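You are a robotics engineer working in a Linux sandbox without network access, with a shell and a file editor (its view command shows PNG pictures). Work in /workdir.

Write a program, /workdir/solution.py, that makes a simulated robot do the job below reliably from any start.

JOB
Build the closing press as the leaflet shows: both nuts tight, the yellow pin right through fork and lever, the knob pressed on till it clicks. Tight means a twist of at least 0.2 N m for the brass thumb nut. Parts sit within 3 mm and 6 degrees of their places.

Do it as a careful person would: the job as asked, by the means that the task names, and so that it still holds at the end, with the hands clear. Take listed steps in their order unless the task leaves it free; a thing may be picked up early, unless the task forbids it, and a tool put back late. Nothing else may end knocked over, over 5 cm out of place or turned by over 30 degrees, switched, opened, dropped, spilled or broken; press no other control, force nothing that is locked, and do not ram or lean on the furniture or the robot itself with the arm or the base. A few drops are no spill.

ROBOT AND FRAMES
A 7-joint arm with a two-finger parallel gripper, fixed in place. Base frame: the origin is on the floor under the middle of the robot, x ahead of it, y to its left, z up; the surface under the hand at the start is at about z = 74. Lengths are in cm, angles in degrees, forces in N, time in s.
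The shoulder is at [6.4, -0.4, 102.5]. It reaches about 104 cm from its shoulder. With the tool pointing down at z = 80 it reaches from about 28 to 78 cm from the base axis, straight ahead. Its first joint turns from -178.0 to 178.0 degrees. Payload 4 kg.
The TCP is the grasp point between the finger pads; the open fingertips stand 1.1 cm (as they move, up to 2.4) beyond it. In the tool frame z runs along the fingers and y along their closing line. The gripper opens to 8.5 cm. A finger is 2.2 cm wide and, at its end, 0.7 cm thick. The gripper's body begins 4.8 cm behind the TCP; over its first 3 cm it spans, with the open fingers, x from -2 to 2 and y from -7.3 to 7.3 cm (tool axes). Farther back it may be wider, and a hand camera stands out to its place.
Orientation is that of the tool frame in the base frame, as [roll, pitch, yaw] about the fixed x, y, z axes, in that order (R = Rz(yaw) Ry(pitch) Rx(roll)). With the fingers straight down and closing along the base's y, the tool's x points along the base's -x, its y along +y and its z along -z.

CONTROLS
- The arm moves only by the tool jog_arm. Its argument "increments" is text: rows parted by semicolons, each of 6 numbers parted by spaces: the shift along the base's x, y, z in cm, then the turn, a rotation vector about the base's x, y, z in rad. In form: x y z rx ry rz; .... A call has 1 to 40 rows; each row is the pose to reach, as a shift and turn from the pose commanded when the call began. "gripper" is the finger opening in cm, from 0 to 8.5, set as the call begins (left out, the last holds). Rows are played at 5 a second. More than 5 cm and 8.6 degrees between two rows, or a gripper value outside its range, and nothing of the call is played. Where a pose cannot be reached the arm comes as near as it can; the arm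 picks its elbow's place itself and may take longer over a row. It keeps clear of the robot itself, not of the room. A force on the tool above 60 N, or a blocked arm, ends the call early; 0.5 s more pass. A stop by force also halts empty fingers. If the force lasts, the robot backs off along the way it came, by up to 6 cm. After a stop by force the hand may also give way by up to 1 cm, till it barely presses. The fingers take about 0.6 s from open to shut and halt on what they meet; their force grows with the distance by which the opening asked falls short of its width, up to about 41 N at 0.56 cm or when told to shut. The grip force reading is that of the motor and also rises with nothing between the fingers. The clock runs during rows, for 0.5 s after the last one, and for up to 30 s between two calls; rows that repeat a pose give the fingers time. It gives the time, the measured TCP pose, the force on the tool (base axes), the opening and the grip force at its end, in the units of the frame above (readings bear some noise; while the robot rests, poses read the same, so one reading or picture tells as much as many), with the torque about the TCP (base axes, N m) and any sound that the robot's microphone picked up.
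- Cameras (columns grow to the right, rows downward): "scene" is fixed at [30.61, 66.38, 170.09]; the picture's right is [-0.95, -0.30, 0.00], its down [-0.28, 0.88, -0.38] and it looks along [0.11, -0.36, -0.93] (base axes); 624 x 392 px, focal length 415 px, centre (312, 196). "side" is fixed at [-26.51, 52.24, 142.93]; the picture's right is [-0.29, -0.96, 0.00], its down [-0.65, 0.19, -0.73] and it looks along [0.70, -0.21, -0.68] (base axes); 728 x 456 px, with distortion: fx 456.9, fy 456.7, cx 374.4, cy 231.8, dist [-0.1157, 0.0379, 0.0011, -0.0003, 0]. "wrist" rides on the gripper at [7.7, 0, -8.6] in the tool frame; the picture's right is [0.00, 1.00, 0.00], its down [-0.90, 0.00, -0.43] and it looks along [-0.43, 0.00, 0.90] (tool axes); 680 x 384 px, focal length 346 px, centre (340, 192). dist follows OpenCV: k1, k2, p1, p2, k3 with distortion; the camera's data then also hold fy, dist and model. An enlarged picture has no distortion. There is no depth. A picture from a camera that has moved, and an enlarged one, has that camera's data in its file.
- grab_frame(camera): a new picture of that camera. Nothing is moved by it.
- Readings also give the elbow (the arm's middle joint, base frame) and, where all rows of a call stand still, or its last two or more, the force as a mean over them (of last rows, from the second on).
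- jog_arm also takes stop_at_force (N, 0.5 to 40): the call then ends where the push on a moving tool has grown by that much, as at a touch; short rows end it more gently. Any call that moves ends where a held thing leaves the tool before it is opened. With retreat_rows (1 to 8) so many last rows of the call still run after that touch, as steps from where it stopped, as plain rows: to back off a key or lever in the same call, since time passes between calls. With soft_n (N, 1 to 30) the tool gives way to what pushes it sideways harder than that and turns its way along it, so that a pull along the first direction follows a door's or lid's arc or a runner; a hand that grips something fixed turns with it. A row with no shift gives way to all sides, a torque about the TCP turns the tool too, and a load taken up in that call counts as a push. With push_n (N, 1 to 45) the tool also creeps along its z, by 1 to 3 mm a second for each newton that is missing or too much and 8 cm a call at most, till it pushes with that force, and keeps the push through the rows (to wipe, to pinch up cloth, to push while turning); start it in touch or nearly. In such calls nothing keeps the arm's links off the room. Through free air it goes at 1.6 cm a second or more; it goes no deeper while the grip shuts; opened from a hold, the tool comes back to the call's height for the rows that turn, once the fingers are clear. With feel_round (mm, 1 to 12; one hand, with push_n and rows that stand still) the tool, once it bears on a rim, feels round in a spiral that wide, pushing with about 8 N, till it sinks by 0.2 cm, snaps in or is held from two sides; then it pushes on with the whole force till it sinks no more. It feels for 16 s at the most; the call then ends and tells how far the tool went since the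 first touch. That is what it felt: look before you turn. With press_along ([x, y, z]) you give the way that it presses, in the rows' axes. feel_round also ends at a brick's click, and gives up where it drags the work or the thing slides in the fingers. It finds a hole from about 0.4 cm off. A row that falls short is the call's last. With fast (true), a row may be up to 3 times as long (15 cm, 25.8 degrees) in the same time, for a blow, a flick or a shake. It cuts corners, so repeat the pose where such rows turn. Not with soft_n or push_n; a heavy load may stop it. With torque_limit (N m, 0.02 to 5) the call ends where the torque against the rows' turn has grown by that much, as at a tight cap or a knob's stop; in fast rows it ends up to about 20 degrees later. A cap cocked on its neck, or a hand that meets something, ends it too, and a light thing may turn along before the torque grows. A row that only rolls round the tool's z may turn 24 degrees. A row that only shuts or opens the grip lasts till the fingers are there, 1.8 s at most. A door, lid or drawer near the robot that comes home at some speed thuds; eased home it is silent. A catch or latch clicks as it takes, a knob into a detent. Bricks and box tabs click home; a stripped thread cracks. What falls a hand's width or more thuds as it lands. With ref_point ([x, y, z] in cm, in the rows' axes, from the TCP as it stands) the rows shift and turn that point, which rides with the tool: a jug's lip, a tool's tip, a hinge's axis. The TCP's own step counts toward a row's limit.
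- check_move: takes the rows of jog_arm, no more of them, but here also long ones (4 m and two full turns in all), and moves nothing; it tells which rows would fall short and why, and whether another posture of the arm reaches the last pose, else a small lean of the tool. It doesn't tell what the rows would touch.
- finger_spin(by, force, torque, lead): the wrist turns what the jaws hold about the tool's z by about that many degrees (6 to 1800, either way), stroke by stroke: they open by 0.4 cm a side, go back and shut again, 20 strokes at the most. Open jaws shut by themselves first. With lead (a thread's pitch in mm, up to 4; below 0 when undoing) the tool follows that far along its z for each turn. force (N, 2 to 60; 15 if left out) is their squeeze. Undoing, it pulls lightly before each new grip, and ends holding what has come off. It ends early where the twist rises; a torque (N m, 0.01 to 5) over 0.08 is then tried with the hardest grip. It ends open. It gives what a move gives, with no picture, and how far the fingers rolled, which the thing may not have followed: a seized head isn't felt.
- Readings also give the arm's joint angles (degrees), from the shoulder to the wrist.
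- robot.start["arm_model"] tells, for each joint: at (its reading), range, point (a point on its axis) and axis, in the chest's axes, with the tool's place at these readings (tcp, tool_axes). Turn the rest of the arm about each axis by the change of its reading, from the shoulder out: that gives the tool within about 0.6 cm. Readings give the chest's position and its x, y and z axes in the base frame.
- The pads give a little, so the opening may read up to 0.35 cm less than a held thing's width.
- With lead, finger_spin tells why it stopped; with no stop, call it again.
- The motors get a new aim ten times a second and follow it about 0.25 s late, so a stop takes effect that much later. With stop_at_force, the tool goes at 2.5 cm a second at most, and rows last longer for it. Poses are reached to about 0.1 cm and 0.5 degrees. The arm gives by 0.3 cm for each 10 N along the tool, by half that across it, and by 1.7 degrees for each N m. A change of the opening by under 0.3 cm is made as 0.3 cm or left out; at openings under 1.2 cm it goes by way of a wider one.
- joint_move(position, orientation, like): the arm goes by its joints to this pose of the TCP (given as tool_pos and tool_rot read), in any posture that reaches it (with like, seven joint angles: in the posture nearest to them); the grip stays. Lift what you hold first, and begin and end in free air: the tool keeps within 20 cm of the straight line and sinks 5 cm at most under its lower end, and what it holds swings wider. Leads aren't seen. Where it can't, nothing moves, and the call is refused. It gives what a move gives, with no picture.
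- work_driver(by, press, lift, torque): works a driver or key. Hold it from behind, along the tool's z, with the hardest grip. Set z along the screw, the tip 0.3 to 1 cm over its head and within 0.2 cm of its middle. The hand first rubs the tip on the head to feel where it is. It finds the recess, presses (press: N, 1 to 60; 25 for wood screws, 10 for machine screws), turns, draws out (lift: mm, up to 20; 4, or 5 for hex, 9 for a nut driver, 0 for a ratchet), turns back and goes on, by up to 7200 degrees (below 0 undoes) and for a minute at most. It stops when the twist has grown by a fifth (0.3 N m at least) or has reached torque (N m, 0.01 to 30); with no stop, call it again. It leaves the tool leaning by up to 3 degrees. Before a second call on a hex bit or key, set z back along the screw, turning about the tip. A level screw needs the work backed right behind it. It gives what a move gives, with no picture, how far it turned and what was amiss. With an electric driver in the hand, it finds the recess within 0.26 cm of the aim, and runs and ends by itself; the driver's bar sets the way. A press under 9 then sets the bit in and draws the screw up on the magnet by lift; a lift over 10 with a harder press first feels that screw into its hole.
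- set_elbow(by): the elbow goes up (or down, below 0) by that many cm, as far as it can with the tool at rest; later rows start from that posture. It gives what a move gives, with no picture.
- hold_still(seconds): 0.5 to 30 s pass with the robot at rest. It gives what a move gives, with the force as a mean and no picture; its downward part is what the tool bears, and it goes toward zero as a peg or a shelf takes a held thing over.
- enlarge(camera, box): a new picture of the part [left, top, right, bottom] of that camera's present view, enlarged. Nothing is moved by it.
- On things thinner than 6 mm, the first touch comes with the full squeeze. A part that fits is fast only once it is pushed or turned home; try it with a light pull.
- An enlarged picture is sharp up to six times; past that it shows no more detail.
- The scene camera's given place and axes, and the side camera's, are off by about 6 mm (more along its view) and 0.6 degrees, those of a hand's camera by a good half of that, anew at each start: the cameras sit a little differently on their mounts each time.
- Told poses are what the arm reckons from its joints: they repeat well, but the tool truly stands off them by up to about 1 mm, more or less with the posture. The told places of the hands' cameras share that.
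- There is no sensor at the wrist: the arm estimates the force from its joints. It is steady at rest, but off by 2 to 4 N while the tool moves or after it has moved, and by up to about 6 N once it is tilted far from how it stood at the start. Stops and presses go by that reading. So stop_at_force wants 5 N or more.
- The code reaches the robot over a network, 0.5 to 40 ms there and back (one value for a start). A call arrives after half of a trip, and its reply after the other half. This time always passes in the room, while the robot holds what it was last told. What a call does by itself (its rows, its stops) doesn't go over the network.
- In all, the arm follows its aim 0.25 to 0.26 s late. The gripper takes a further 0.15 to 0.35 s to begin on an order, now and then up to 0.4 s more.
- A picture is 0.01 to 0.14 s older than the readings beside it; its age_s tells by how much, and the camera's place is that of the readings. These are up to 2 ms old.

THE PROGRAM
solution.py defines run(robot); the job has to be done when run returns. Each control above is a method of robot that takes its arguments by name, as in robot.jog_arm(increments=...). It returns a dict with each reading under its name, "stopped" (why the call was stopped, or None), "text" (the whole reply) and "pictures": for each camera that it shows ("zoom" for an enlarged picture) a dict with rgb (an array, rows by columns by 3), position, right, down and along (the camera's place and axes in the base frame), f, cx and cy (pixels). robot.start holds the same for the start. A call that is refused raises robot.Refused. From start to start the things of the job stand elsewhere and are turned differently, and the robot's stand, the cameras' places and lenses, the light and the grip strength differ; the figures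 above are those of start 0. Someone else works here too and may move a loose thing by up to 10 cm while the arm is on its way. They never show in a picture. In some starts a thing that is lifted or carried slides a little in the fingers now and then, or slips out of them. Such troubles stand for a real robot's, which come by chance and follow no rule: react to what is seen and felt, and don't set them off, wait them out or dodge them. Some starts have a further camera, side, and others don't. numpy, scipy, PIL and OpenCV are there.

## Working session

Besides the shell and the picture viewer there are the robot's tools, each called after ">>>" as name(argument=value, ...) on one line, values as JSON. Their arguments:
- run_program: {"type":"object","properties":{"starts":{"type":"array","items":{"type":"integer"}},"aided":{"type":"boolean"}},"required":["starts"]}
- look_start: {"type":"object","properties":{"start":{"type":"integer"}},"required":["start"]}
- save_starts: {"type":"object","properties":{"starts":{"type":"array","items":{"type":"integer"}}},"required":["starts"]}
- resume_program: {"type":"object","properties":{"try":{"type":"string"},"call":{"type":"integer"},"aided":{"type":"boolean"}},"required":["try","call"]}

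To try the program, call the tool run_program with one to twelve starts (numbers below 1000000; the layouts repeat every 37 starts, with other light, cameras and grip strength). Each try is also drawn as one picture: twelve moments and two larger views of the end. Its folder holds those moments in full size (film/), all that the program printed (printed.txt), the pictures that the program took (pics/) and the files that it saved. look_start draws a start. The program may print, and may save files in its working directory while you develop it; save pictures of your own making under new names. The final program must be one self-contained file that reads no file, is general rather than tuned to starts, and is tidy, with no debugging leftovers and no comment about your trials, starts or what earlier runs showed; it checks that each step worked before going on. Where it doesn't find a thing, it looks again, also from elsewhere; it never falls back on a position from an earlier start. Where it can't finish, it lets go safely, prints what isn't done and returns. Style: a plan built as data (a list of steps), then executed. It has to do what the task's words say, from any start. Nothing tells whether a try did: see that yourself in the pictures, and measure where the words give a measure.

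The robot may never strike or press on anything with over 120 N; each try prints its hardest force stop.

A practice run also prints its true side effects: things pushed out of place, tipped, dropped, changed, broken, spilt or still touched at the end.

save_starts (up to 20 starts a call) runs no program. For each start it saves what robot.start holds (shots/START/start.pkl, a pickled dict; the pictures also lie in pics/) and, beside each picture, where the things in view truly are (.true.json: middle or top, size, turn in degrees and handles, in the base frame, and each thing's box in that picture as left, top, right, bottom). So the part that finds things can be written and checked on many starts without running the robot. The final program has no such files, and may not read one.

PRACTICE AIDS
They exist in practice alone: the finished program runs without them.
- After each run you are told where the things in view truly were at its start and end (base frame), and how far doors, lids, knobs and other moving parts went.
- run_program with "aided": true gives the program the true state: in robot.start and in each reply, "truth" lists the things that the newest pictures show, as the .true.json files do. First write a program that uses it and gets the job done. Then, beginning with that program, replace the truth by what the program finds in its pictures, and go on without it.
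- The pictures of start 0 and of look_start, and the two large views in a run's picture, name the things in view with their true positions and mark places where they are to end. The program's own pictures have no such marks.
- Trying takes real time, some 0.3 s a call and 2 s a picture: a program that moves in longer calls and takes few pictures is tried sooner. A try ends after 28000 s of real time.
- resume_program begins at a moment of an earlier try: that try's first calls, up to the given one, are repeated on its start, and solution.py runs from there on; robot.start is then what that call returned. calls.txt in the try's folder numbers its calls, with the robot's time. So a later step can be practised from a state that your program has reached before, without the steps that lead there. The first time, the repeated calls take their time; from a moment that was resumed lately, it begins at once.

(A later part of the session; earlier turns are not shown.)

```bash
cd /workdir && cat src/40_hand.py src/50_bench.py
```

```text
# ---------------------------------------------------------------- the arm

class Trouble(Exception):
    """A step did not go as it should."""


class GiveUp(Exception):
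    """The job cannot be finished."""


SHOULDER_AT = np.array([6.0, 0.0, 102.5])
UPPER_ARM, FOREARM, WRIST_TO_TCP = 42.1, 31.4, 30.95
NEAREST, FARTHEST, WRIST_BEND = 26.5, 71.5, 110
FREE_PACE, CARRY_PACE = 4.5, 2.5  # cm a row
DOWN = pose(turn=180 * X)  # fingers down, the camera toward +x


def azimuth(point):
    return np.degrees(np.arctan2(*(point - SHOULDER_AT)[1::-1]))


def tool_pose(at, twist, lean=(0, 0, 0)):
    """Twist 0 has the camera away from the robot; the lean is a turn in axes that look away from the robot."""
    return pose(at, azimuth(at) * Z) @ pose(turn=lean) @ pose(turn=twist * Z) @ DOWN


def twist_and_lean(tool):
    local = pose(turn=-azimuth(tool[:3, 3]) * Z) @ tool @ DOWN
    lean = unit(np.cross(Z, local[:3, 2])) * angle_between(Z, local[:3, 2])
    return yaw_of(pose(turn=-lean) @ local), lean


def wrist_of(tool):
    return tool[:3, 3] - WRIST_TO_TCP * tool[:3, 2] - SHOULDER_AT


def reachable(tool):
    """Whether the arm reaches this pose with its elbow up and with room left in its joints."""
    wrist = wrist_of(tool)
    span = np.linalg.norm(wrist)
    if not NEAREST <= span <= FARTHEST:
        return False
    along = (span ** 2 + UPPER_ARM ** 2 - FOREARM ** 2) / (2 * span)
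    up = unit(Z - unit(wrist) * unit(wrist)[2])
    elbow = along * unit(wrist) + np.sqrt(UPPER_ARM ** 2 - along ** 2) * up
    return angle_between(wrist - elbow, tool[:3, 2]) <= WRIST_BEND


def eased(tool):
    """The pose, shifted toward the robot and straightened as far as the arm needs."""
    twist, lean = twist_and_lean(tool)
    for share in np.linspace(1, 0, 21):
        easier = tool_pose(tool[:3, 3], twist, share * lean)
        wrist = wrist_of(easier)
        excess = np.linalg.norm(wrist[:2]) - np.sqrt(FARTHEST ** 2 - wrist[2] ** 2) + 0.01
        easier = shifted(easier, -max(excess, 0) * unit(wrist * (X + Y)))
        if reachable(easier):
            break
    return easier


def plain_posture(tool):
    """Rough joint angles for the pose with the elbow up, and swung away from the mast on the stand's left."""
    bearing = azimuth(tool[:3, 3])
    away = max(bearing - 60, 0)
    return [float(angle) for angle in (bearing - 0.7 * away, 25, -away, 70, 0, 90, twist_and_lean(tool)[0])]


class Hand:
    """The robot's moves and pictures, in poses. `holding` is the width of what the fingers are to keep hold of."""

    def __init__(self, robot):
        self.robot, self.mount, self.grey = robot, np.eye(4), None
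        self.ceiling = robot.start['tool_pos'][2]
        self.holding, self.sounds = None, ''
        self.note(robot.start)
        self.aim = self.tool

    def note(self, reply):
        self.reply, self.opening = reply, reply['width']
        self.sounds += str(reply.get('heard') or '')
        self.tool = pose(reply['tool_pos'])
        self.tool[:3, :3] = Rotation.from_euler('xyz', reply['tool_rot'], degrees=True).as_matrix()

    def call(self, name, **arguments):
        """A control that moves the arm by its own lights."""
        self.note(getattr(self.robot, name)(**arguments))
        self.aim = self.tool
        return self.reply

    def jog(self, path, **options):
        """Plays the poses as rows. Tells whether the last one was reached."""
        while path:
            count = sum(1 for _ in itertools.takewhile(lambda p: gap(p, self.aim)[1] < 165, path[:40]))
            rows, path = path[:count], path[count:]
            start = self.aim
            steps = [[*(p - start)[:3, 3], *np.radians(turn_of(p @ inv(start)))] for p in rows]
            text = '; '.join(' '.join(f'{value:.5f}' for value in step) for step in steps)
            self.note(self.robot.jog_arm(increments=text, **options))
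            distance, angle = gap(self.tool, rows[-1])
            if self.reply['stopped'] or distance > 1.2 or angle > 4:
                line = [blend(a, b, t) for a, b in zip([start, *rows], rows) for t in np.linspace(0, 1, 21)]
                nearest = min(line, key=lambda p: gap(p, self.tool)[0])
                self.aim = nearest if np.all(np.less(gap(nearest, self.tool), (0.3, 1.5))) else self.tool
            else:
                self.aim = rows[-1]
            if self.has_lost_hold():
                raise Trouble('the part slipped out of the fingers')
            if self.aim is not rows[-1]:
                return False
        return True

    def has_lost_hold(self):
        return self.holding is not None and self.opening < self.holding - 0.45

    def line(self, start, goal, step=4.0):
        distance, angle = gap(start, goal)
        count = int(max(distance / step, angle / 7.5)) + 1
        return [blend(start, goal, (k + 1) / count) for k in range(count)]

    def move(self, goal, step=4.0, **options):
        return self.jog(self.line(self.aim, goal, step), **options)

    def aloft(self, tool, extra=0):
        """The pose, raised to the travelling level or that much over it."""
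        return eased(shifted(tool, max(self.ceiling + extra - tool[2, 3], 0) * Z))

    def route(self, goal):
        """Up to the travelling level, round the robot and down again, the wrist never turning over its stop."""
        ends = [self.aloft(self.aim), self.aloft(goal)]
        polar = []
        for end in ends:
            at, (twist, lean) = end[:3, 3], twist_and_lean(end)
            polar.append(np.r_[azimuth(at), np.linalg.norm((at - SHOULDER_AT)[:2]), at[2], twist, lean])
        polar[0][3] -= 360 * np.round((polar[0][3] - self.reply['joint angles'][6]) / 360)
        marks = [ends[0]]
        for share in np.linspace(0, 1, 13)[1:]:
            bearing, radius, z, twist, *lean = polar[0] + share * (polar[1] - polar[0])
            at = SHOULDER_AT * (X + Y) + apply(pose(turn=bearing * Z), [radius, 0, z])
            marks.append(eased(tool_pose(at, twist, lean)))
        marks = [self.aim, *marks, goal]
        fine = [p for a, b in zip(marks, marks[1:]) for p in self.line(a, b, 0.5)]
        path, pace = [self.aim], CARRY_PACE if self.holding else FREE_PACE
        for here, ahead in zip(fine, fine[1:]):
            room = np.clip(0.8 + 0.7 * min(gap(here, self.aim)[0], gap(here, goal)[0]), 0, pace)
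            if np.any(np.greater(gap(path[-1], ahead), (room, 8.2))):
                path.append(here)
        return [*path[1:], goal]

    def travel(self, goal, **options):
        """Goes there through free air. Where the arm halts to keep clear of its own stand, it goes on by its joints."""
        for tries_left in (2, 1, 0):
            if self.jog(self.route(goal), **options):
                break
            why = self.reply['stopped'] or 'out of reach'
            if not tries_left or self.reply['stopped'] and "robot's body" not in why:
                raise Trouble(f'the arm did not get through ({why})')
            self.move(self.aloft(self.aim))
            self.swing(goal if tries_left == 1 else self.aim)
        self.aim = blend(self.aim, self.tool, 0.3 if np.all(np.less(gap(self.aim, self.tool), (0.2, 0.8))) else 1)

    def reach(self, goal, **options):
        """Goes straight to a pose that is close by, and through free air to any other."""
        distance, angle = gap(self.aim, goal)
        go = self.move if distance < 3 and angle < 8 else self.travel
        go(goal, **options)

    def swing(self, tool):
        """Goes by the joints to high over that pose, into the plain posture."""
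        goal = self.aloft(tool, 6)
        angles = Rotation.from_matrix(goal[:3, :3]).as_euler('xyz', degrees=True).tolist()
        with contextlib.suppress(self.robot.Refused):
            self.call('joint_move', position=goal[:3, 3].tolist(), orientation=angles, like=plain_posture(goal))

    def unfold(self):
        """Rises and takes the plain posture, with the wrist well away from its stops."""
        at = SHOULDER_AT * (X + Y) + apply(pose(turn=azimuth(self.aim[:3, 3]) * Z), [46, 0, self.ceiling])
        self.travel(tool_pose(at, np.clip(self.reply['joint angles'][6], -100, 100)), gripper=WIDE_OPEN)
        if abs(self.reply['joint angles'][2]) > 40:
            self.swing(self.aim)

    def lift_elbow(self):
        if not plain_posture(self.aim)[2] - 30 < self.reply['joint angles'][2] < 30:
            self.call('set_elbow', by=10)

    def bear(self, way, force, rows, **options):
        """Pushes that way with a steady force while the tool is free to give."""
        self.jog([self.aim] * rows, push_n=force, press_along=way.tolist(), **options)
        self.aim = self.tool if self.reply['stopped'] else shifted(self.tool, 0.03 * force * way)

    def unwind(self, goal):
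        """Back to that pose after a spin, the way that the wrist came."""
        rough = twist_and_lean(goal)[0] - self.reply['joint angles'][6]
        half_way = turned(goal, -(rough + wrap(yaw_of(goal @ inv(self.aim)) - rough)) / 2 * Z)
        self.jog(self.line(self.aim, half_way) + self.line(half_way, goal))

    def grip(self, opening):
        self.jog([self.aim] * 4, gripper=float(opening))

    def fingers(self):
        """The hand as a body, for what it hides."""
        blocks = hand_blocks(self.opening, self.opening)[2:4]
        backs = [box(x, (s * (y[0] + 0.3), s * y[1]), z) for x, y, z in blocks for s in SIDES]
        return Body(pads(self.opening) + backs, self.tool)

    def picture(self, box):
        reply = self.robot.enlarge(camera='wrist', box=[float(edge) for edge in box])
        return View(reply['pictures']['zoom'], self.mount, self.grey)

    def close_up(self, points, margin=0.7):
        """A picture enlarged to hold these points and a margin (cm) round them."""
        p = apply(inv(self.tool @ WRIST_CAMERA @ self.mount), points)
        depth = np.maximum(p[:, 2:], 1)
        low, high = (np.clip(pick(FOCAL * (p[:, :2] + s * margin) / depth, axis=0) + PICTURE / 2, 0, PICTURE)
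                     for pick, s in ((np.min, -1), (np.max, 1)))
        half = PICTURE / 2 * max(*(high - low) / PICTURE, 0.3)
        middle = np.clip((low + high) / 2, half, PICTURE - half)
        return self.picture(np.round([*(middle - half), *(middle + half)]))
# ---------------------------------------------------------------- the bench

TABLE_GUESS = 74.0
OVER_FINGERS = (122, 0, 558, 245)  # the part of the wrist picture that the fingers stay out of
FINGERS = (110, 124, 570, 384)
WORK_AREA, WORK_HALF = (-3, -3, 0), (38, 30)  # round the base, in its frame
SHOWS = 0.55  # the least score of a thing that is really there
LEAFLETS_FROM, LEAFLET_SLOPE = 11, 2.05  # what stands that far behind the base is a leaflet, leaning back


Thing = namedtuple('Thing', 'part pose')


def body_of(thing):
    return Body(thing.part.solids, thing.pose)


def middle_of(thing):
    return apply(thing.pose, thing.part.middle)


def off_usual(part, at):
    """By how many degrees the part at that pose is tipped from its usual rest."""
    return abs(angle_between(at[:3, 2], Z) - angle_between(part.rests[0][:3, 2], Z))


def is_usual(thing):
    return off_usual(*thing) < 15


def is_large(part):
    return np.ptp(part.skin) > 8


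def ledges(thing):
    """The main top and the highest top of a thing, where others can come to lie: their poses and half sizes."""
    flats = [solid for solid in thing.part.solids if is_usual(thing) and not solid.curved and not solid.hole]
    tops = flats[:1] + sorted(flats, key=lambda solid: -(solid.mid + solid.half)[2])[:1]
    return [(thing.pose @ pose(solid.mid + solid.half * Z), solid.half) for solid in dict.fromkeys(tops)]


def better(tight, wide, part):
    """The fit with less freedom, unless the other one is clearly better."""
    return wide if wide.score > tight.score + 0.06 + max(solid.error for solid in part.solids) else tight


class Bench:
    """What the robot knows of the table, and the looks that it takes. `hint` is a part that has just left the hand."""

    def __init__(self, hand):
        self.hand = hand
        self.frame = pose(TABLE_GUESS * Z)
        self.built, self.loose, self.hint = [], [], None

    def look(self, point, twist, distance, lean=(0, 0, 0), **options):
        """A picture of that point from the travelling level or above, the tool leaning as far as the reach asks."""
        ray = WRIST_CAMERA[:3, :3] @ unit(np.r_[np.reshape(OVER_FINGERS, (2, 2)).mean(0) - PICTURE / 2, FOCAL])
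        for extra in sorted(range(-50, 41, 5), key=abs):
            tool = tool_pose(point, twist, np.add(lean, extra * Y)) @ pose(-WRIST_CAMERA[:3, 3] - distance * ray)
            along = tool[:3, :3] @ ray
            tool = shifted(tool, along * max(self.hand.ceiling - tool[2, 3], 0) / along[2])
            if reachable(tool):
                self.hand.travel(tool, **options)
                self.hand.lift_elbow()
                return self.hand.picture(OVER_FINGERS)
        raise Trouble('no place to look from')

    def find_base(self):
        hand = self.hand
        hand.ceiling = TABLE_GUESS + 40
        hand.unfold()
        first = azimuth(hand.aim[:3, 3])
        for bearing in (first + turn for turn in (0, 40, -40, 80, -80, 120, -120)):
            if abs(bearing) > 120:
                continue
            centre = pose(SHOULDER_AT * (X + Y) + TABLE_GUESS * Z, bearing * Z) @ pose(56 * X)
            wide = self.look(centre[:3, 3], 0, 66)
            for guess, score in Plan([wide], centre, (24, 40), 0.25).spot(BASE, pose(), 2):
                if score > 0.3 and self.confirm_base(guess):
                    return
        raise Trouble('the base of the press is not to be seen')

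    def confirm_base(self, guess):
        """Checks the guess from near by; then measures the base and the camera's mount together."""
        hand = self.hand
        if guess[:2, 1] @ (guess[:3, 3] - SHOULDER_AT)[:2] < 0:
            guess = turned(guess, 180 * Z)
        views = [self.look(guess[:3, 3], 0, 48)]
        fit = fit_body(views, Body(BASE.solids, guess), (1.2, 1.2, 0.6, 0, 0, 4))
        if fit.score < 0.6:
            return False
        hand.ceiling = fit.pose[2, 3] + 23
        middle = fit.pose[:3, 3] + 3 * Z
        views += [self.look(middle, *how) for how in (
            (-60, 42, -22 * X), (-100, 29), (0, 29, -25 * Y), (100, 29), (60, 42, 22 * X))]
        fingers = hand.picture(FINGERS)
        fingers.told = inv(hand.tool) @ fingers.told
        hand.mount, self.frame = calibrate(views, [(fingers, hand.opening)], fit.pose, np.eye(4))
        plate = apply(self.frame, [(x, y, PLATE) for x in (-3, 0, 3) for y in (-3, 3)])
        hand.grey = np.median([v.tones(v.project(plate)) for v in views], axis=(0, 1))
        self.built = [Thing(BASE, self.frame)]
        return True

    def measure(self, views, guess):
        """Fits a guess to the views, lying flat or propped up. Gives how well it shows there, and the thing."""
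        others = [body_of(o) for o in self.built + self.loose if 1 < gap(o.pose, guess.pose)[0] < 14]
        views = [view for view in views if view.shows(view.project(middle_of(guess)), -20)]
        turn = 0 if on_end(guess.pose) and not guess.part.fold else 5
        pivot = pose(middle_of(guess))
        flat, propped = (fit_body(views, body_of(guess), spread, others, pivot=pivot)
                         for spread in ((0.3, 0.3, 0.1, 0, 0, turn), (0.4, 0.4, 0.4, 8, 8, turn)))
        fit = better(flat, propped, guess.part)
        found = Thing(guess.part, fit.pose)
        return fit.score * (colour_share(views, body_of(found), others) > 0.3), found

    def candidates(self, plans, part, rests, taken, most):
        """Where the part may lie in these ways, the likeliest first, leaving out the room of the things `taken`."""
        def is_free(guess, level):
            middle = middle_of(guess)
            column = np.linspace([*middle[:2], level + 0.5], middle + 2 * Z, 5)
            return all(body_of(other).distance(column).min() > 0.3 for other in taken)

        found = []
        for plan, rest in itertools.product(plans, rests):
            guesses = [(Thing(part, at), merit) for at, merit in plan.spot(part, rest, 12) if merit > 0.18]
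            for guess, merit in [pair for pair in guesses if is_free(pair[0], plan.corner[2, 3])][:most]:
                score, thing = self.measure(plan.views, guess)
                if score > 0.5 and self.is_borne(thing):
                    found.append((score + 0.8 * merit + 0.12 * is_usual(thing), thing))
        return [thing for _, thing in sorted(found, key=lambda pair: -pair[0])]

    def is_borne(self, thing):
        """Whether the thing reaches down to the table or to another thing, and not into the table."""
        skin = skin_of([thing])
        height = skin[:, 2].min() - self.frame[2, 3]
        gaps = [body_of(other).distance(skin).min() for other in self.built + self.loose]
        return height > -0.6 and min(height, *gaps) < 0.5

    def scan(self, twist=80):
        """Views of the whole work area, each spot from two sides."""
        spots = [(x, y) for x in (-23, -2, 19) for y in (-16, 9)]
        return [self.look(apply(self.frame, [x, y, 0]), side * twist, 42)
                for side in (1, -1) for x, y in spots[::side]]

    def survey(self, wanted, twist=80):
        """Looks over the whole work area and notes where the wanted parts and the rack lie. Gives the views."""
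        views = self.scan(twist)
        fine, coarse = (Plan(views, self.frame @ pose(WORK_AREA), WORK_HALF, cell) for cell in (0.14, 0.25))
        self.loose = []
        for part in PLAINEST_FIRST:
            count = [RACK, *wanted].count(part)
            if count:
                plan = coarse if is_large(part) else fine
                self.loose += self.candidates([plan], part, part.rests[:1], self.built + self.loose, count + 2)[:count]
        return views

    def likeliest(self, views, part, centre, half, taken):
        """Where the part may lie, whichever way up: on that patch of the table, or on top of another thing."""
        cell = 0.25 if is_large(part) else 0.14
        others = [other for other in self.loose if other.part is not part and self.measure(views, other)[0] > SHOWS]
        plans = [Plan(views, self.frame @ pose(centre), half, cell)]
        plans += [Plan(views, top, size + 2, cell, on_mat=False)
                  for other in self.built + others for top, size in ledges(other)]
        return self.candidates(plans, part, part.rests, taken + others, 3)

    def whereabouts(self, part, wanted):
        """The places that are worth a closer look for the part: as noted, then from new looks over the table."""
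        yield from [thing for thing in (self.hint, *self.loose) if thing and thing.part is part]
        for twist in (80, 35):
            yield from self.likeliest(self.survey(wanted, twist), part, WORK_AREA, WORK_HALF, self.built)[:3]

    def find(self, part, wanted):
        """The part as it lies, and points on what stands round it."""
        for thing in self.whereabouts(part, wanted):
            unsure, self.hint = thing is self.hint, None
            found, around = self.examine(thing, unsure)
            if found:
                return found, around
        raise GiveUp(f'the {part.name} is not to be seen')

    def examine(self, thing, unsure):
        """Looks at a noted thing from three sides, and again if it lies elsewhere.

        Gives it as it lies now and what stands round it, or None twice.
        """
        part = thing.part
        for _ in range(3):
            middle, side = middle_of(thing), np.sign(self.hand.reply['joint angles'][6]) or 1
            views = [self.look(middle, side * twist, 33, gripper=WIDE_OPEN) for twist in (95, 0, -95)]
            self.loose = [other for other in self.loose if other.part is not part or gap(other.pose, thing.pose)[0] > 1]
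            score, thing = self.identify(views, thing, unsure)
            if score < SHOWS:
                return None, None
            if np.linalg.norm(middle_of(thing) - middle) < 6:
                break
        self.loose.insert(0, thing)
        return thing, self.obstacles(views, thing)

    def identify(self, views, thing, unsure):
        """The thing where it is expected or, if that is in doubt, the best match round there; and how well it shows."""
        score, found = self.measure(views, thing)
        if unsure or score < 0.8:
            taken = self.built + [other for other in self.loose if other.part is thing.part]
            centre = apply(inv(self.frame), middle_of(thing)) * (X + Y)
            for guess in self.likeliest(views, thing.part, centre, (18, 18), taken)[:1]:
                other_score, other = self.measure(views, guess)
                if other_score + 0.08 * is_usual(other) > score + 0.08 * is_usual(found) + 0.02:
                    return other_score, other
        return score, found

    def clearings(self, part):
        """Free places on the table within easy reach, the best first, each with what stands round it."""
        views = self.scan()
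        plan = Plan(views, self.frame @ pose(WORK_AREA), WORK_HALF, 0.25)
        bare = np.min([plan.layer('mat', level)[0] for level in (0, 2, 3.8)], axis=0) > 0.45
        rows, columns = np.indices(bare.shape)
        places = apply(plan.corner, plan.cell * np.stack([columns, rows, 0 * rows], -1))
        room = np.minimum(plan.cell * cv2.distanceTransform(bare.astype(np.uint8), cv2.DIST_L2, 3),
                          clearance(places, skin_of(self.built + self.loose)))
        reach = np.linalg.norm((places - SHOULDER_AT)[..., :2], axis=-1)
        merit = np.minimum(room, np.ptp(part.skin) / 2 + 7) - 0.2 * np.abs(reach - 50).clip(6)
        merit -= 20 * (apply(inv(self.frame), places)[..., 1] > LEAFLETS_FROM - 5)
        for _ in range(4):
            place = self.frame.copy()
            place[:3, 3] = places.reshape(-1, 3)[merit.argmax()]
            yield place, self.obstacles(views, Thing(part, place))
            merit -= 20 * (np.linalg.norm(places - place[:3, 3], axis=-1) < 8)

    def obstacles(self, views, thing):
        """Points on all that stands near the thing: the known bodies, and the room that no view sees through.

        Where the table ends, there are points below its level.
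        """
        known = self.built + [other for other in self.loose if gap(other.pose, thing.pose)[0] < 30]
        steps, levels = np.arange(-14, 14.1, 0.4), np.arange(0.4, 16, 0.5)
        local = np.stack(np.meshgrid(steps, steps, levels, indexing='ij'), -1)
        local += apply(inv(self.frame), middle_of(thing)) * (X + Y)
        grid, behind = apply(self.frame, local), local[..., 1] > LEAFLETS_FROM
        seen, free, table = np.zeros((3, *grid.shape[:3]), int)
        for view in views:
            pixels = view.project(grid)
            shown = view.shows(pixels)
            columns, rows = np.rint(pixels[shown]).astype(int).T
            on_table, strange, pale = (mask[rows, columns] for mask in regions(view, map(body_of, known)))
            seen += shown
            table[shown] += on_table
            free[shown] += ~(strange | pale & behind[shown])
        full = (seen > 1) & (free == 0)
        foot = full[:, :, :2].any(2)
        inside = 0.4 * cv2.distanceTransform(foot.astype(np.uint8), cv2.DIST_L2, 3)
        depth = steps - np.maximum.accumulate(np.where(free[:, :, :2].all(2), steps, -20), axis=1)
        full &= levels < (np.where(behind[:, :, 0], 1 + LEAFLET_SLOPE * depth, 6 + 1.4 * inside) * foot)[..., None]
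        shell = full & ~ndimage.binary_erosion(full, border_value=1)
        void = grid[:, :, 0][table[:, :, 0] == 0] - Z
        bodies = skin_of(other for other in known if other is not thing)
        return np.vstack([grid[shell], void, bodies, shade_of(self.built)])

    def firm_only(self, around, thing):
        """The points round a thing, less those on small neighbours, which the fingers can push aside."""
        local = apply(inv(self.frame), around)
        close = np.linalg.norm((around - middle_of(thing))[:, :2], axis=1) < 6
        small = close & (local[:, 1] < LEAFLETS_FROM) & (local[:, 2] > 0)
        large = [other for other in self.loose if is_large(other.part) and other is not thing]
        return np.vstack([around[~small], skin_of(self.built + large), shade_of(self.built)])


def skin_of(things):
    return np.vstack([apply(thing.pose, thing.part.skin) for thing in things])


def clearance(points, around):
    """How far each point is from the nearest one of `around`, as seen from above."""
    return KDTree(around[:, :2]).query(points[..., :2])[0]


def shade_of(press):
    """Points round the room under the press's upper parts, which the hand cannot enter from above."""
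    frame, cell = press[0].pose, np.array([0.3, 0.3, 0.8])
    cells = np.rint(apply(inv(frame), skin_of(press)) / cell).astype(int)
    corner = cells.min(0)
    full = np.zeros(np.ptp(cells, axis=0) + 1, bool)
    full[tuple((cells[cells[:, 2] > 6] - corner).T)] = True
    full = np.logical_or.accumulate(full[..., ::-1], axis=2)[..., ::-1]
    return apply(frame, (np.argwhere(full & ~ndimage.binary_erosion(full)) + corner) * cell)


def regions(view, bodies):
    """Masks of a view: the table, things on it other than these bodies, and pale things beyond it."""
    def disc(size):
        return cv2.getStructuringElement(cv2.MORPH_ELLIPSE, (size, size))

    def opened(mask, size):
        return cv2.morphologyEx(mask.astype(np.uint8), cv2.MORPH_OPEN, disc(size))

    def hull(mask, pixels):
        cv2.fillConvexPoly(mask, cv2.convexHull(np.clip(pixels, -3000, 3000).astype(np.int32)), 1)

    mat = opened(view.mask('mat'), 3)
    table, known = np.zeros((2, *mat.shape), np.uint8)
    patches = ndimage.label(opened(mat, 9))[0]
    large = (patches > 0) & (np.bincount(patches.flat)[patches] > 0.008 * mat.size)
    hull(table, np.argwhere(large)[:, ::-1] if large.any() else np.zeros((1, 2)))
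    for body in bodies:
        for solid in body.solids:
            hull(known, view.project(apply(body.pose, solid.skin())))
    unknown = (1 - mat) & (1 - cv2.dilate(known, disc(13)))
    pale = opened(view.mask('steel') & (view.tones()[..., 2] - view.grey[2] > -0.4), 5)
    pale = cv2.morphologyEx(pale, cv2.MORPH_CLOSE, disc(61))
    return [mask.astype(bool) for mask in (table, opened(table & unknown, 7), opened(pale & unknown, 7))]
```

```bash
cd /workdir && cat x/log.py; cat x/knob3.py; cat show.py; ls runs/046_start103
```

```text
import pickle as _pickle, sys as _sys, time as _time, traceback as _tb
np.set_printoptions(precision=2, suppress=True, linewidth=200)
_log = open('log.txt', 'w', buffering=1)
_S = dict(calls=0, pics=0, fits=[], builder=None, truth=None)
def note(*a):
    print(*[np.round(x, 3) if isinstance(x, (float, np.ndarray)) else x for x in a], file=_log)
_KIND = {'brass die': DIE, 'ram bar': RAM, 'black punch': PUNCH, 'blue bridge': BRIDGE, 'push rod': ROD, 'steel lever': LEVER,
         'yellow pivot pin': PIN, 'return spring': SPRING, 'red spacer': SPACER, 'black ball knob': KNOB, 'brass thumb nut': NUT, 'pin rack': RACK}
_CENTRE = {'die': (0, 0, 1.1), 'ram bar': (0, 0, .7), 'punch': (0, 0, 1.9), 'bridge': (0, 1.75, 2.5), 'push rod': (0, 0, 1.95), 'lever': (0, -5.25, 1.35),
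           'pin': (0, 0, 1.9), 'spring': (0, 0, 2.25), 'spacer': (0, 0, 1.05), 'knob': (0, 0, 1.25), 'thumb nut': (0, 0, .75), 'rack': (0, 0, 1.15)}
def _truth_of(part, at):
    c = apply(at, _CENTRE[part.name]); T = [t for t in _S['truth'] or [] if _KIND.get(t['name']) is part]
    if not T: return ''
    t = min(T, key=lambda t: np.linalg.norm(c - t['centre']))
    T = _S['builder'].hand.tool
    if _S['builder'].held and _S['builder'].held.part is part: return f"inhand err {T[:3, :3].T @ (t['centre'] - c)} at {apply(inv(T), t['centre']).round(2)} tilt {t.get('tilt')}"
    return f"truth-fit {np.round(t['centre'] - c, 2)} tilt {t.get('tilt')} yaw {t.get('yaw')}"
class _Robot:
    def __init__(s, r): s.r = r; s.start = r.start; s.Refused = r.Refused
    def __getattr__(s, n):
        def f(**k):
            r = getattr(s.r, n)(**k); _S['calls'] += 1
            if r.get('truth'): _S['truth'] = r['truth']
            if n == 'enlarge': _S['pics'] += 1
            elif n != 'check_move':
                who = '<'.join(fr.name for fr in _tb.extract_stack()[-2:-7:-1] if fr.name not in ('jog', 'move', 'call', 'run', 'f', '_run', '_do_step', '_advance', 'reach'))
                extra = {a: (np.round(b, 2).tolist()) for a, b in k.items() if a not in ('increments', 'like', 'orientation', 'press_along')}
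                std = ('stopped', 'text', 'time_s', 'tool_pos', 'tool_rot', 'wrist_force', 'moment', 'width', 'grasp_force', 'joint angles', 'elbow', 'truth', 'pictures', 'chest position', 'chest axes', 'mean force', "joints allow a turn about the tool's z of")
                odd = {a: b for a, b in r.items() if a not in std and not a.startswith('stopped in')}
                if ('look' not in who and 'travel' not in who) or r['stopped'] or r.get('heard') or abs(r['joint angles'][2]) > 60:
                    note(f"  #{_S['calls']} t{r['time_s']:.0f} {n if n != 'jog_arm' else ''} {who} {extra or ''} p{r['tool_pos']} F{r['wrist_force']} w{r['width']} q3={r['joint angles'][2]:.0f} q7={r['joint angles'][6]:.0f}", (r['stopped'] or '').replace("the force on the tool changed by as much as was asked; the commanded pose now lies on the row's line, as far along as the tool got", 'touch'), odd or '')
            return r
        return f
_View_init = View.__init__
def _vi(s, *a, **k): _View_init(s, *a, **k); s.number = _S['pics']
View.__init__ = _vi
_fit_body = fit_body
def _name(solids): return next((p for p in [BASE] + PLAINEST_FIRST if p.solids is solids), None)
def fit_body(views, body, spread, others=(), rounds=2, pivot=None):
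    fit = _fit_body(views, body, spread, others, rounds, pivot)
    who = _sys._getframe(1).f_code.co_name; who = _sys._getframe(2).f_code.co_name if who == '<genexpr>' else who; part = _name(body.solids)
    if views and who != 'calibrate' and not any(fr.name in ('candidates', 'likeliest') for fr in _tb.extract_stack()[-6:]):
        pv = pose(body.pose[:3, 3]) if pivot is None else pivot; d = inv(pv) @ fit.pose @ inv(body.pose) @ pv
        note(f" fit{len(_S['fits'])} {who} {part and part.name} score {fit.score:.2f} n{fit.count} d{d[:3, 3].round(2)} r{turn_of(d).round(1)}", _truth_of(part, fit.pose) if part and part is not BASE else '')
        _S['fits'].append(dict(who=who, part=part and part.name, pics=[v.number for v in views], cams=[v.pose for v in views], grey=views[0].grey, pose=body.pose, spread=spread, pivot=pivot, fit=tuple(fit),
                               others=[((_name(o.solids).name if _name(o.solids) else _S['builder'].hand.opening), o.pose) for o in others]))
    return fit
_B_init = Builder.__init__
def _bi(s, r, p): _B_init(s, r, p); _S['builder'] = s
Builder.__init__ = _bi
_best = best_grip
def best_grip(thing, around, *a):
    t = _time.process_time(); g = _best(thing, around, *a)
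    who = _sys._getframe(2).f_code.co_name
    if who not in ('fetch', 'shift', 'keep_in_reach'): return g
    if g: note(' grip', who, thing.part.name, 'cost %.0f' % g.cost, 'pick', np.hstack(twist_and_lean(g.tool))[:3].round(), 'place', np.hstack(twist_and_lean(g.seat @ inv(g.in_hand)))[:3].round(), 'r', np.linalg.norm((g.tool[:3, 3] - SHOULDER_AT)[:2]), len(around), 'cpu', _time.process_time() - t)
    else: note(' no grip', who, thing.part.name); _pickle.dump((thing.part.name, thing.pose, around), open('nogrip.pkl', 'wb'))
    return g
_T_init = Trouble.__init__
def _ti(s, *a): note('TROUBLE', *a); Exception.__init__(s, *a)
Trouble.__init__ = _ti
_PARTS = {p.name: p for p in [BASE] + PLAINEST_FIRST}
def _dump(b, tag):
    th = lambda L: [(t.part.name, t.pose) for t in L]
    _pickle.dump(dict(call=_S['calls'], frame=b.bench.frame, built=th(b.bench.built), loose=th(b.bench.loose), mount=b.hand.mount, grey=b.hand.grey, ceiling=b.hand.ceiling, aim=b.hand.aim,
                      held=b.held and th([b.held]), width=b.hand.holding), open(f'state_{tag}.pkl', 'wb'))
def _restore(b, run, tag):
    d = _pickle.load(open(f'/workdir/runs/{run}/state_{tag}.pkl', 'rb')); th = lambda L: [Thing(_PARTS[n], p) for n, p in L]
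    b.bench.frame, b.bench.built, b.bench.loose = d['frame'], th(d['built']), th(d['loose'])
    b.hand.mount, b.hand.grey, b.hand.ceiling, b.hand.aim = d['mount'], d['grey'], d['ceiling'], d['aim']
    b.held = d['held'] and th(d['held'])[0]; b.hand.holding = b.held and d['width']; _S['calls'] = d['call']
_do = Builder.do
def _do_step(b, step):
    index = [s is step for s in PLAN].index(True)
    note('STEP', index, step.name, 'call', _S['calls']); _dump(b, index); _do(b, step); _dump(b, index + 1); note('DONE', index, 'call', _S['calls'])
Builder.do = _do_step
_G_init = GiveUp.__init__
def _gi(s, *a): note('GAVE UP', *a); Exception.__init__(s, *a)
GiveUp.__init__ = _gi
_drag = best_drag
def best_drag(thing, around, table):
    w = _drag(thing, around, table); note('DRAG', thing.part.name, w and w[1]); return w
_adv = Builder.advance
def _advance(s, *a, **k):
    r = _adv(s, *a, **k); note('left', r); return r
Builder.advance = _advance
_sits = sits_at
def sits_at(found, seated, play):
    r = _sits(found, seated, play); note('verdict', r, middle_of(found) - middle_of(seated), gap(found.pose, seated.pose)[1]); return r
_gfc = Builder.grip_for_clearing
def _gfc2(s, step, thing, around, place, there):
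    note('STAGE', thing.part.name, apply(inv(s.bench.frame), place[:3, 3])); t = _time.process_time(); g = _gfc(s, step, thing, around, place, there)
    note(' clearing grip', g and ('cost %.0f' % g.cost, np.hstack(twist_and_lean(g.tool))[:3].round(), np.hstack(twist_and_lean(g.seat @ inv(g.in_hand)))[:3].round(), 'tilt', round(angle_between(thing.pose[:3, 2], Z)), round(angle_between(g.seat[:3, 2], Z))), 'cpu', _time.process_time() - t); return g
Builder.grip_for_clearing = _gfc2
_run = run
def run(robot):
    t = _time.time()
    try: _run(_Robot(robot))
    except (Trouble, GiveUp) as e: print('Trouble', e); note('GAVE UP', e)
    except Exception as e: note('CRASH', _tb.format_exc()); raise SystemExit(f'crash: {e!r}') from None
    finally:
        b = _S['builder']
        _pickle.dump(dict(pics=_S["pics"], fits=_S["fits"], frame=b.bench.frame, mount=b.hand.mount), open('fits.pkl', 'wb'))
        print('real', round(_time.time() - t), 'cpu', round(_time.process_time()), 'pics', _S['pics'])
def _kt():
    t = [t for t in _S['truth'] or [] if t['name'] == 'black ball knob']; b = _S['builder']
    return (apply(inv(b.bench.frame), t[0]['centre']).round(1), t[0]['tilt']) if t else None
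_sb = Builder.sight_bore
def _sight(b, knob, around):
    n = _S['pics']; k = _sb(b, knob, around); note('BORE views', _S['pics'] - n, 'found', round(off_usual(*k)), 'truth', _kt()); return k
Builder.sight_bore = _sight
_do2 = Builder.do
def _do_knob(b, step):
    if step.part is not KNOB: return _do2(b, step)
    rng, hand = np.random.default_rng(int(abs(b.bench.frame[0, 3]) * 100) + SEED), b.hand; _dump(b, 13); note('STEP 13 with drops call', _S['calls'])
    for cycle in range(KNOB_DROPS):
        for _ in range(ATTEMPTS):
            try:
                seat = b.fetch(step); note('FETCHED', _kt())
                goal = shifted(b.host(step).pose @ seat @ inv(b.held.pose), 2.5 * Z); path = hand.route(goal); n = int(rng.integers(1, max(len(path) - 5, 2)))
                hand.jog(path[:n]); width, hand.holding = hand.holding, None
                hand.jog(path[n:n + 3], gripper=WIDE_OPEN); hand.holding = width; hand.opening = 0
                note('DROPPED', apply(inv(b.bench.frame), middle_of(b.carried())).round(1)); b.recover(); break
            except (Trouble, hand.robot.Refused): b.recover()
        else: raise GiveUp('no fetch')
    _do2(b, step)
Builder.do = _do_knob
if 'RUN' in globals():
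    def run(robot):
        b = Builder(_Robot(robot), PLAN); _restore(b, RUN, 13)
        try: b.do(PLAN[13])
        except (Trouble, GiveUp) as e: print('Trouble', e)
        except Exception as e: note('CRASH', _tb.format_exc())
        finally: _pickle.dump(dict(pics=_S['pics'], fits=_S['fits'], frame=b.bench.frame, mount=b.hand.mount), open('fits.pkl', 'wb'))
"""show.py run idx... : overlays of logged fits"""
from dev import *
PARTS={p.name:p for p in [BASE]+PLAINEST_FIRST}
def fingers_body(w,P):
    h=Hand.__new__(Hand); h.opening=w; h.tool=P; return h.fingers()
def getfit(run,i):
    D=pickle.load(open(f'/workdir/runs/{run}/fits.pkl','rb')); f=D['fits'][i]
    fs=sorted(glob.glob(f'/workdir/runs/{run}/pics/*zoom.png'),key=lambda s:int(os.path.basename(s).split('_')[0]))
    V=[]
    for n,c in zip(f['pics'],f['cams']):
        v=load(fs[n-1+(len(fs)-D.get("pics",len(fs)))],None,f['grey']); v.pose=c; V.append(v)
    O=[Body(PARTS[n].solids,p) if isinstance(n,str) else fingers_body(n,p) for n,p in f['others']]
    return f,V,O,PARTS[f['part']]
if __name__=='__main__':
    run=sys.argv[1]; ims=[];lab=[]
    for a in sys.argv[2:]:
        if '_' in a: run=a; continue
        f,V,O,part=getfit(run,int(a))
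        for v in V: ims.append(draw(v,[Body(part.solids,f['fit'][0])],O)); lab.append(f"{run} {a} {f['who']} {f['fit'][1]:.2f}")
    mont(ims,3,'/workdir/v/a.png',1,lab)
calls.txt
film
film.png
fits.pkl
log.txt
nogrip.pkl
pics
printed.txt
solution.py
state_0.pkl
state_1.pkl
state_2.pkl
state_3.pkl
```

```bash
cd /workdir && python3 show.py 046_start103 68 90 104 106 107 108 109 110 113
```

```text
(no output)
```

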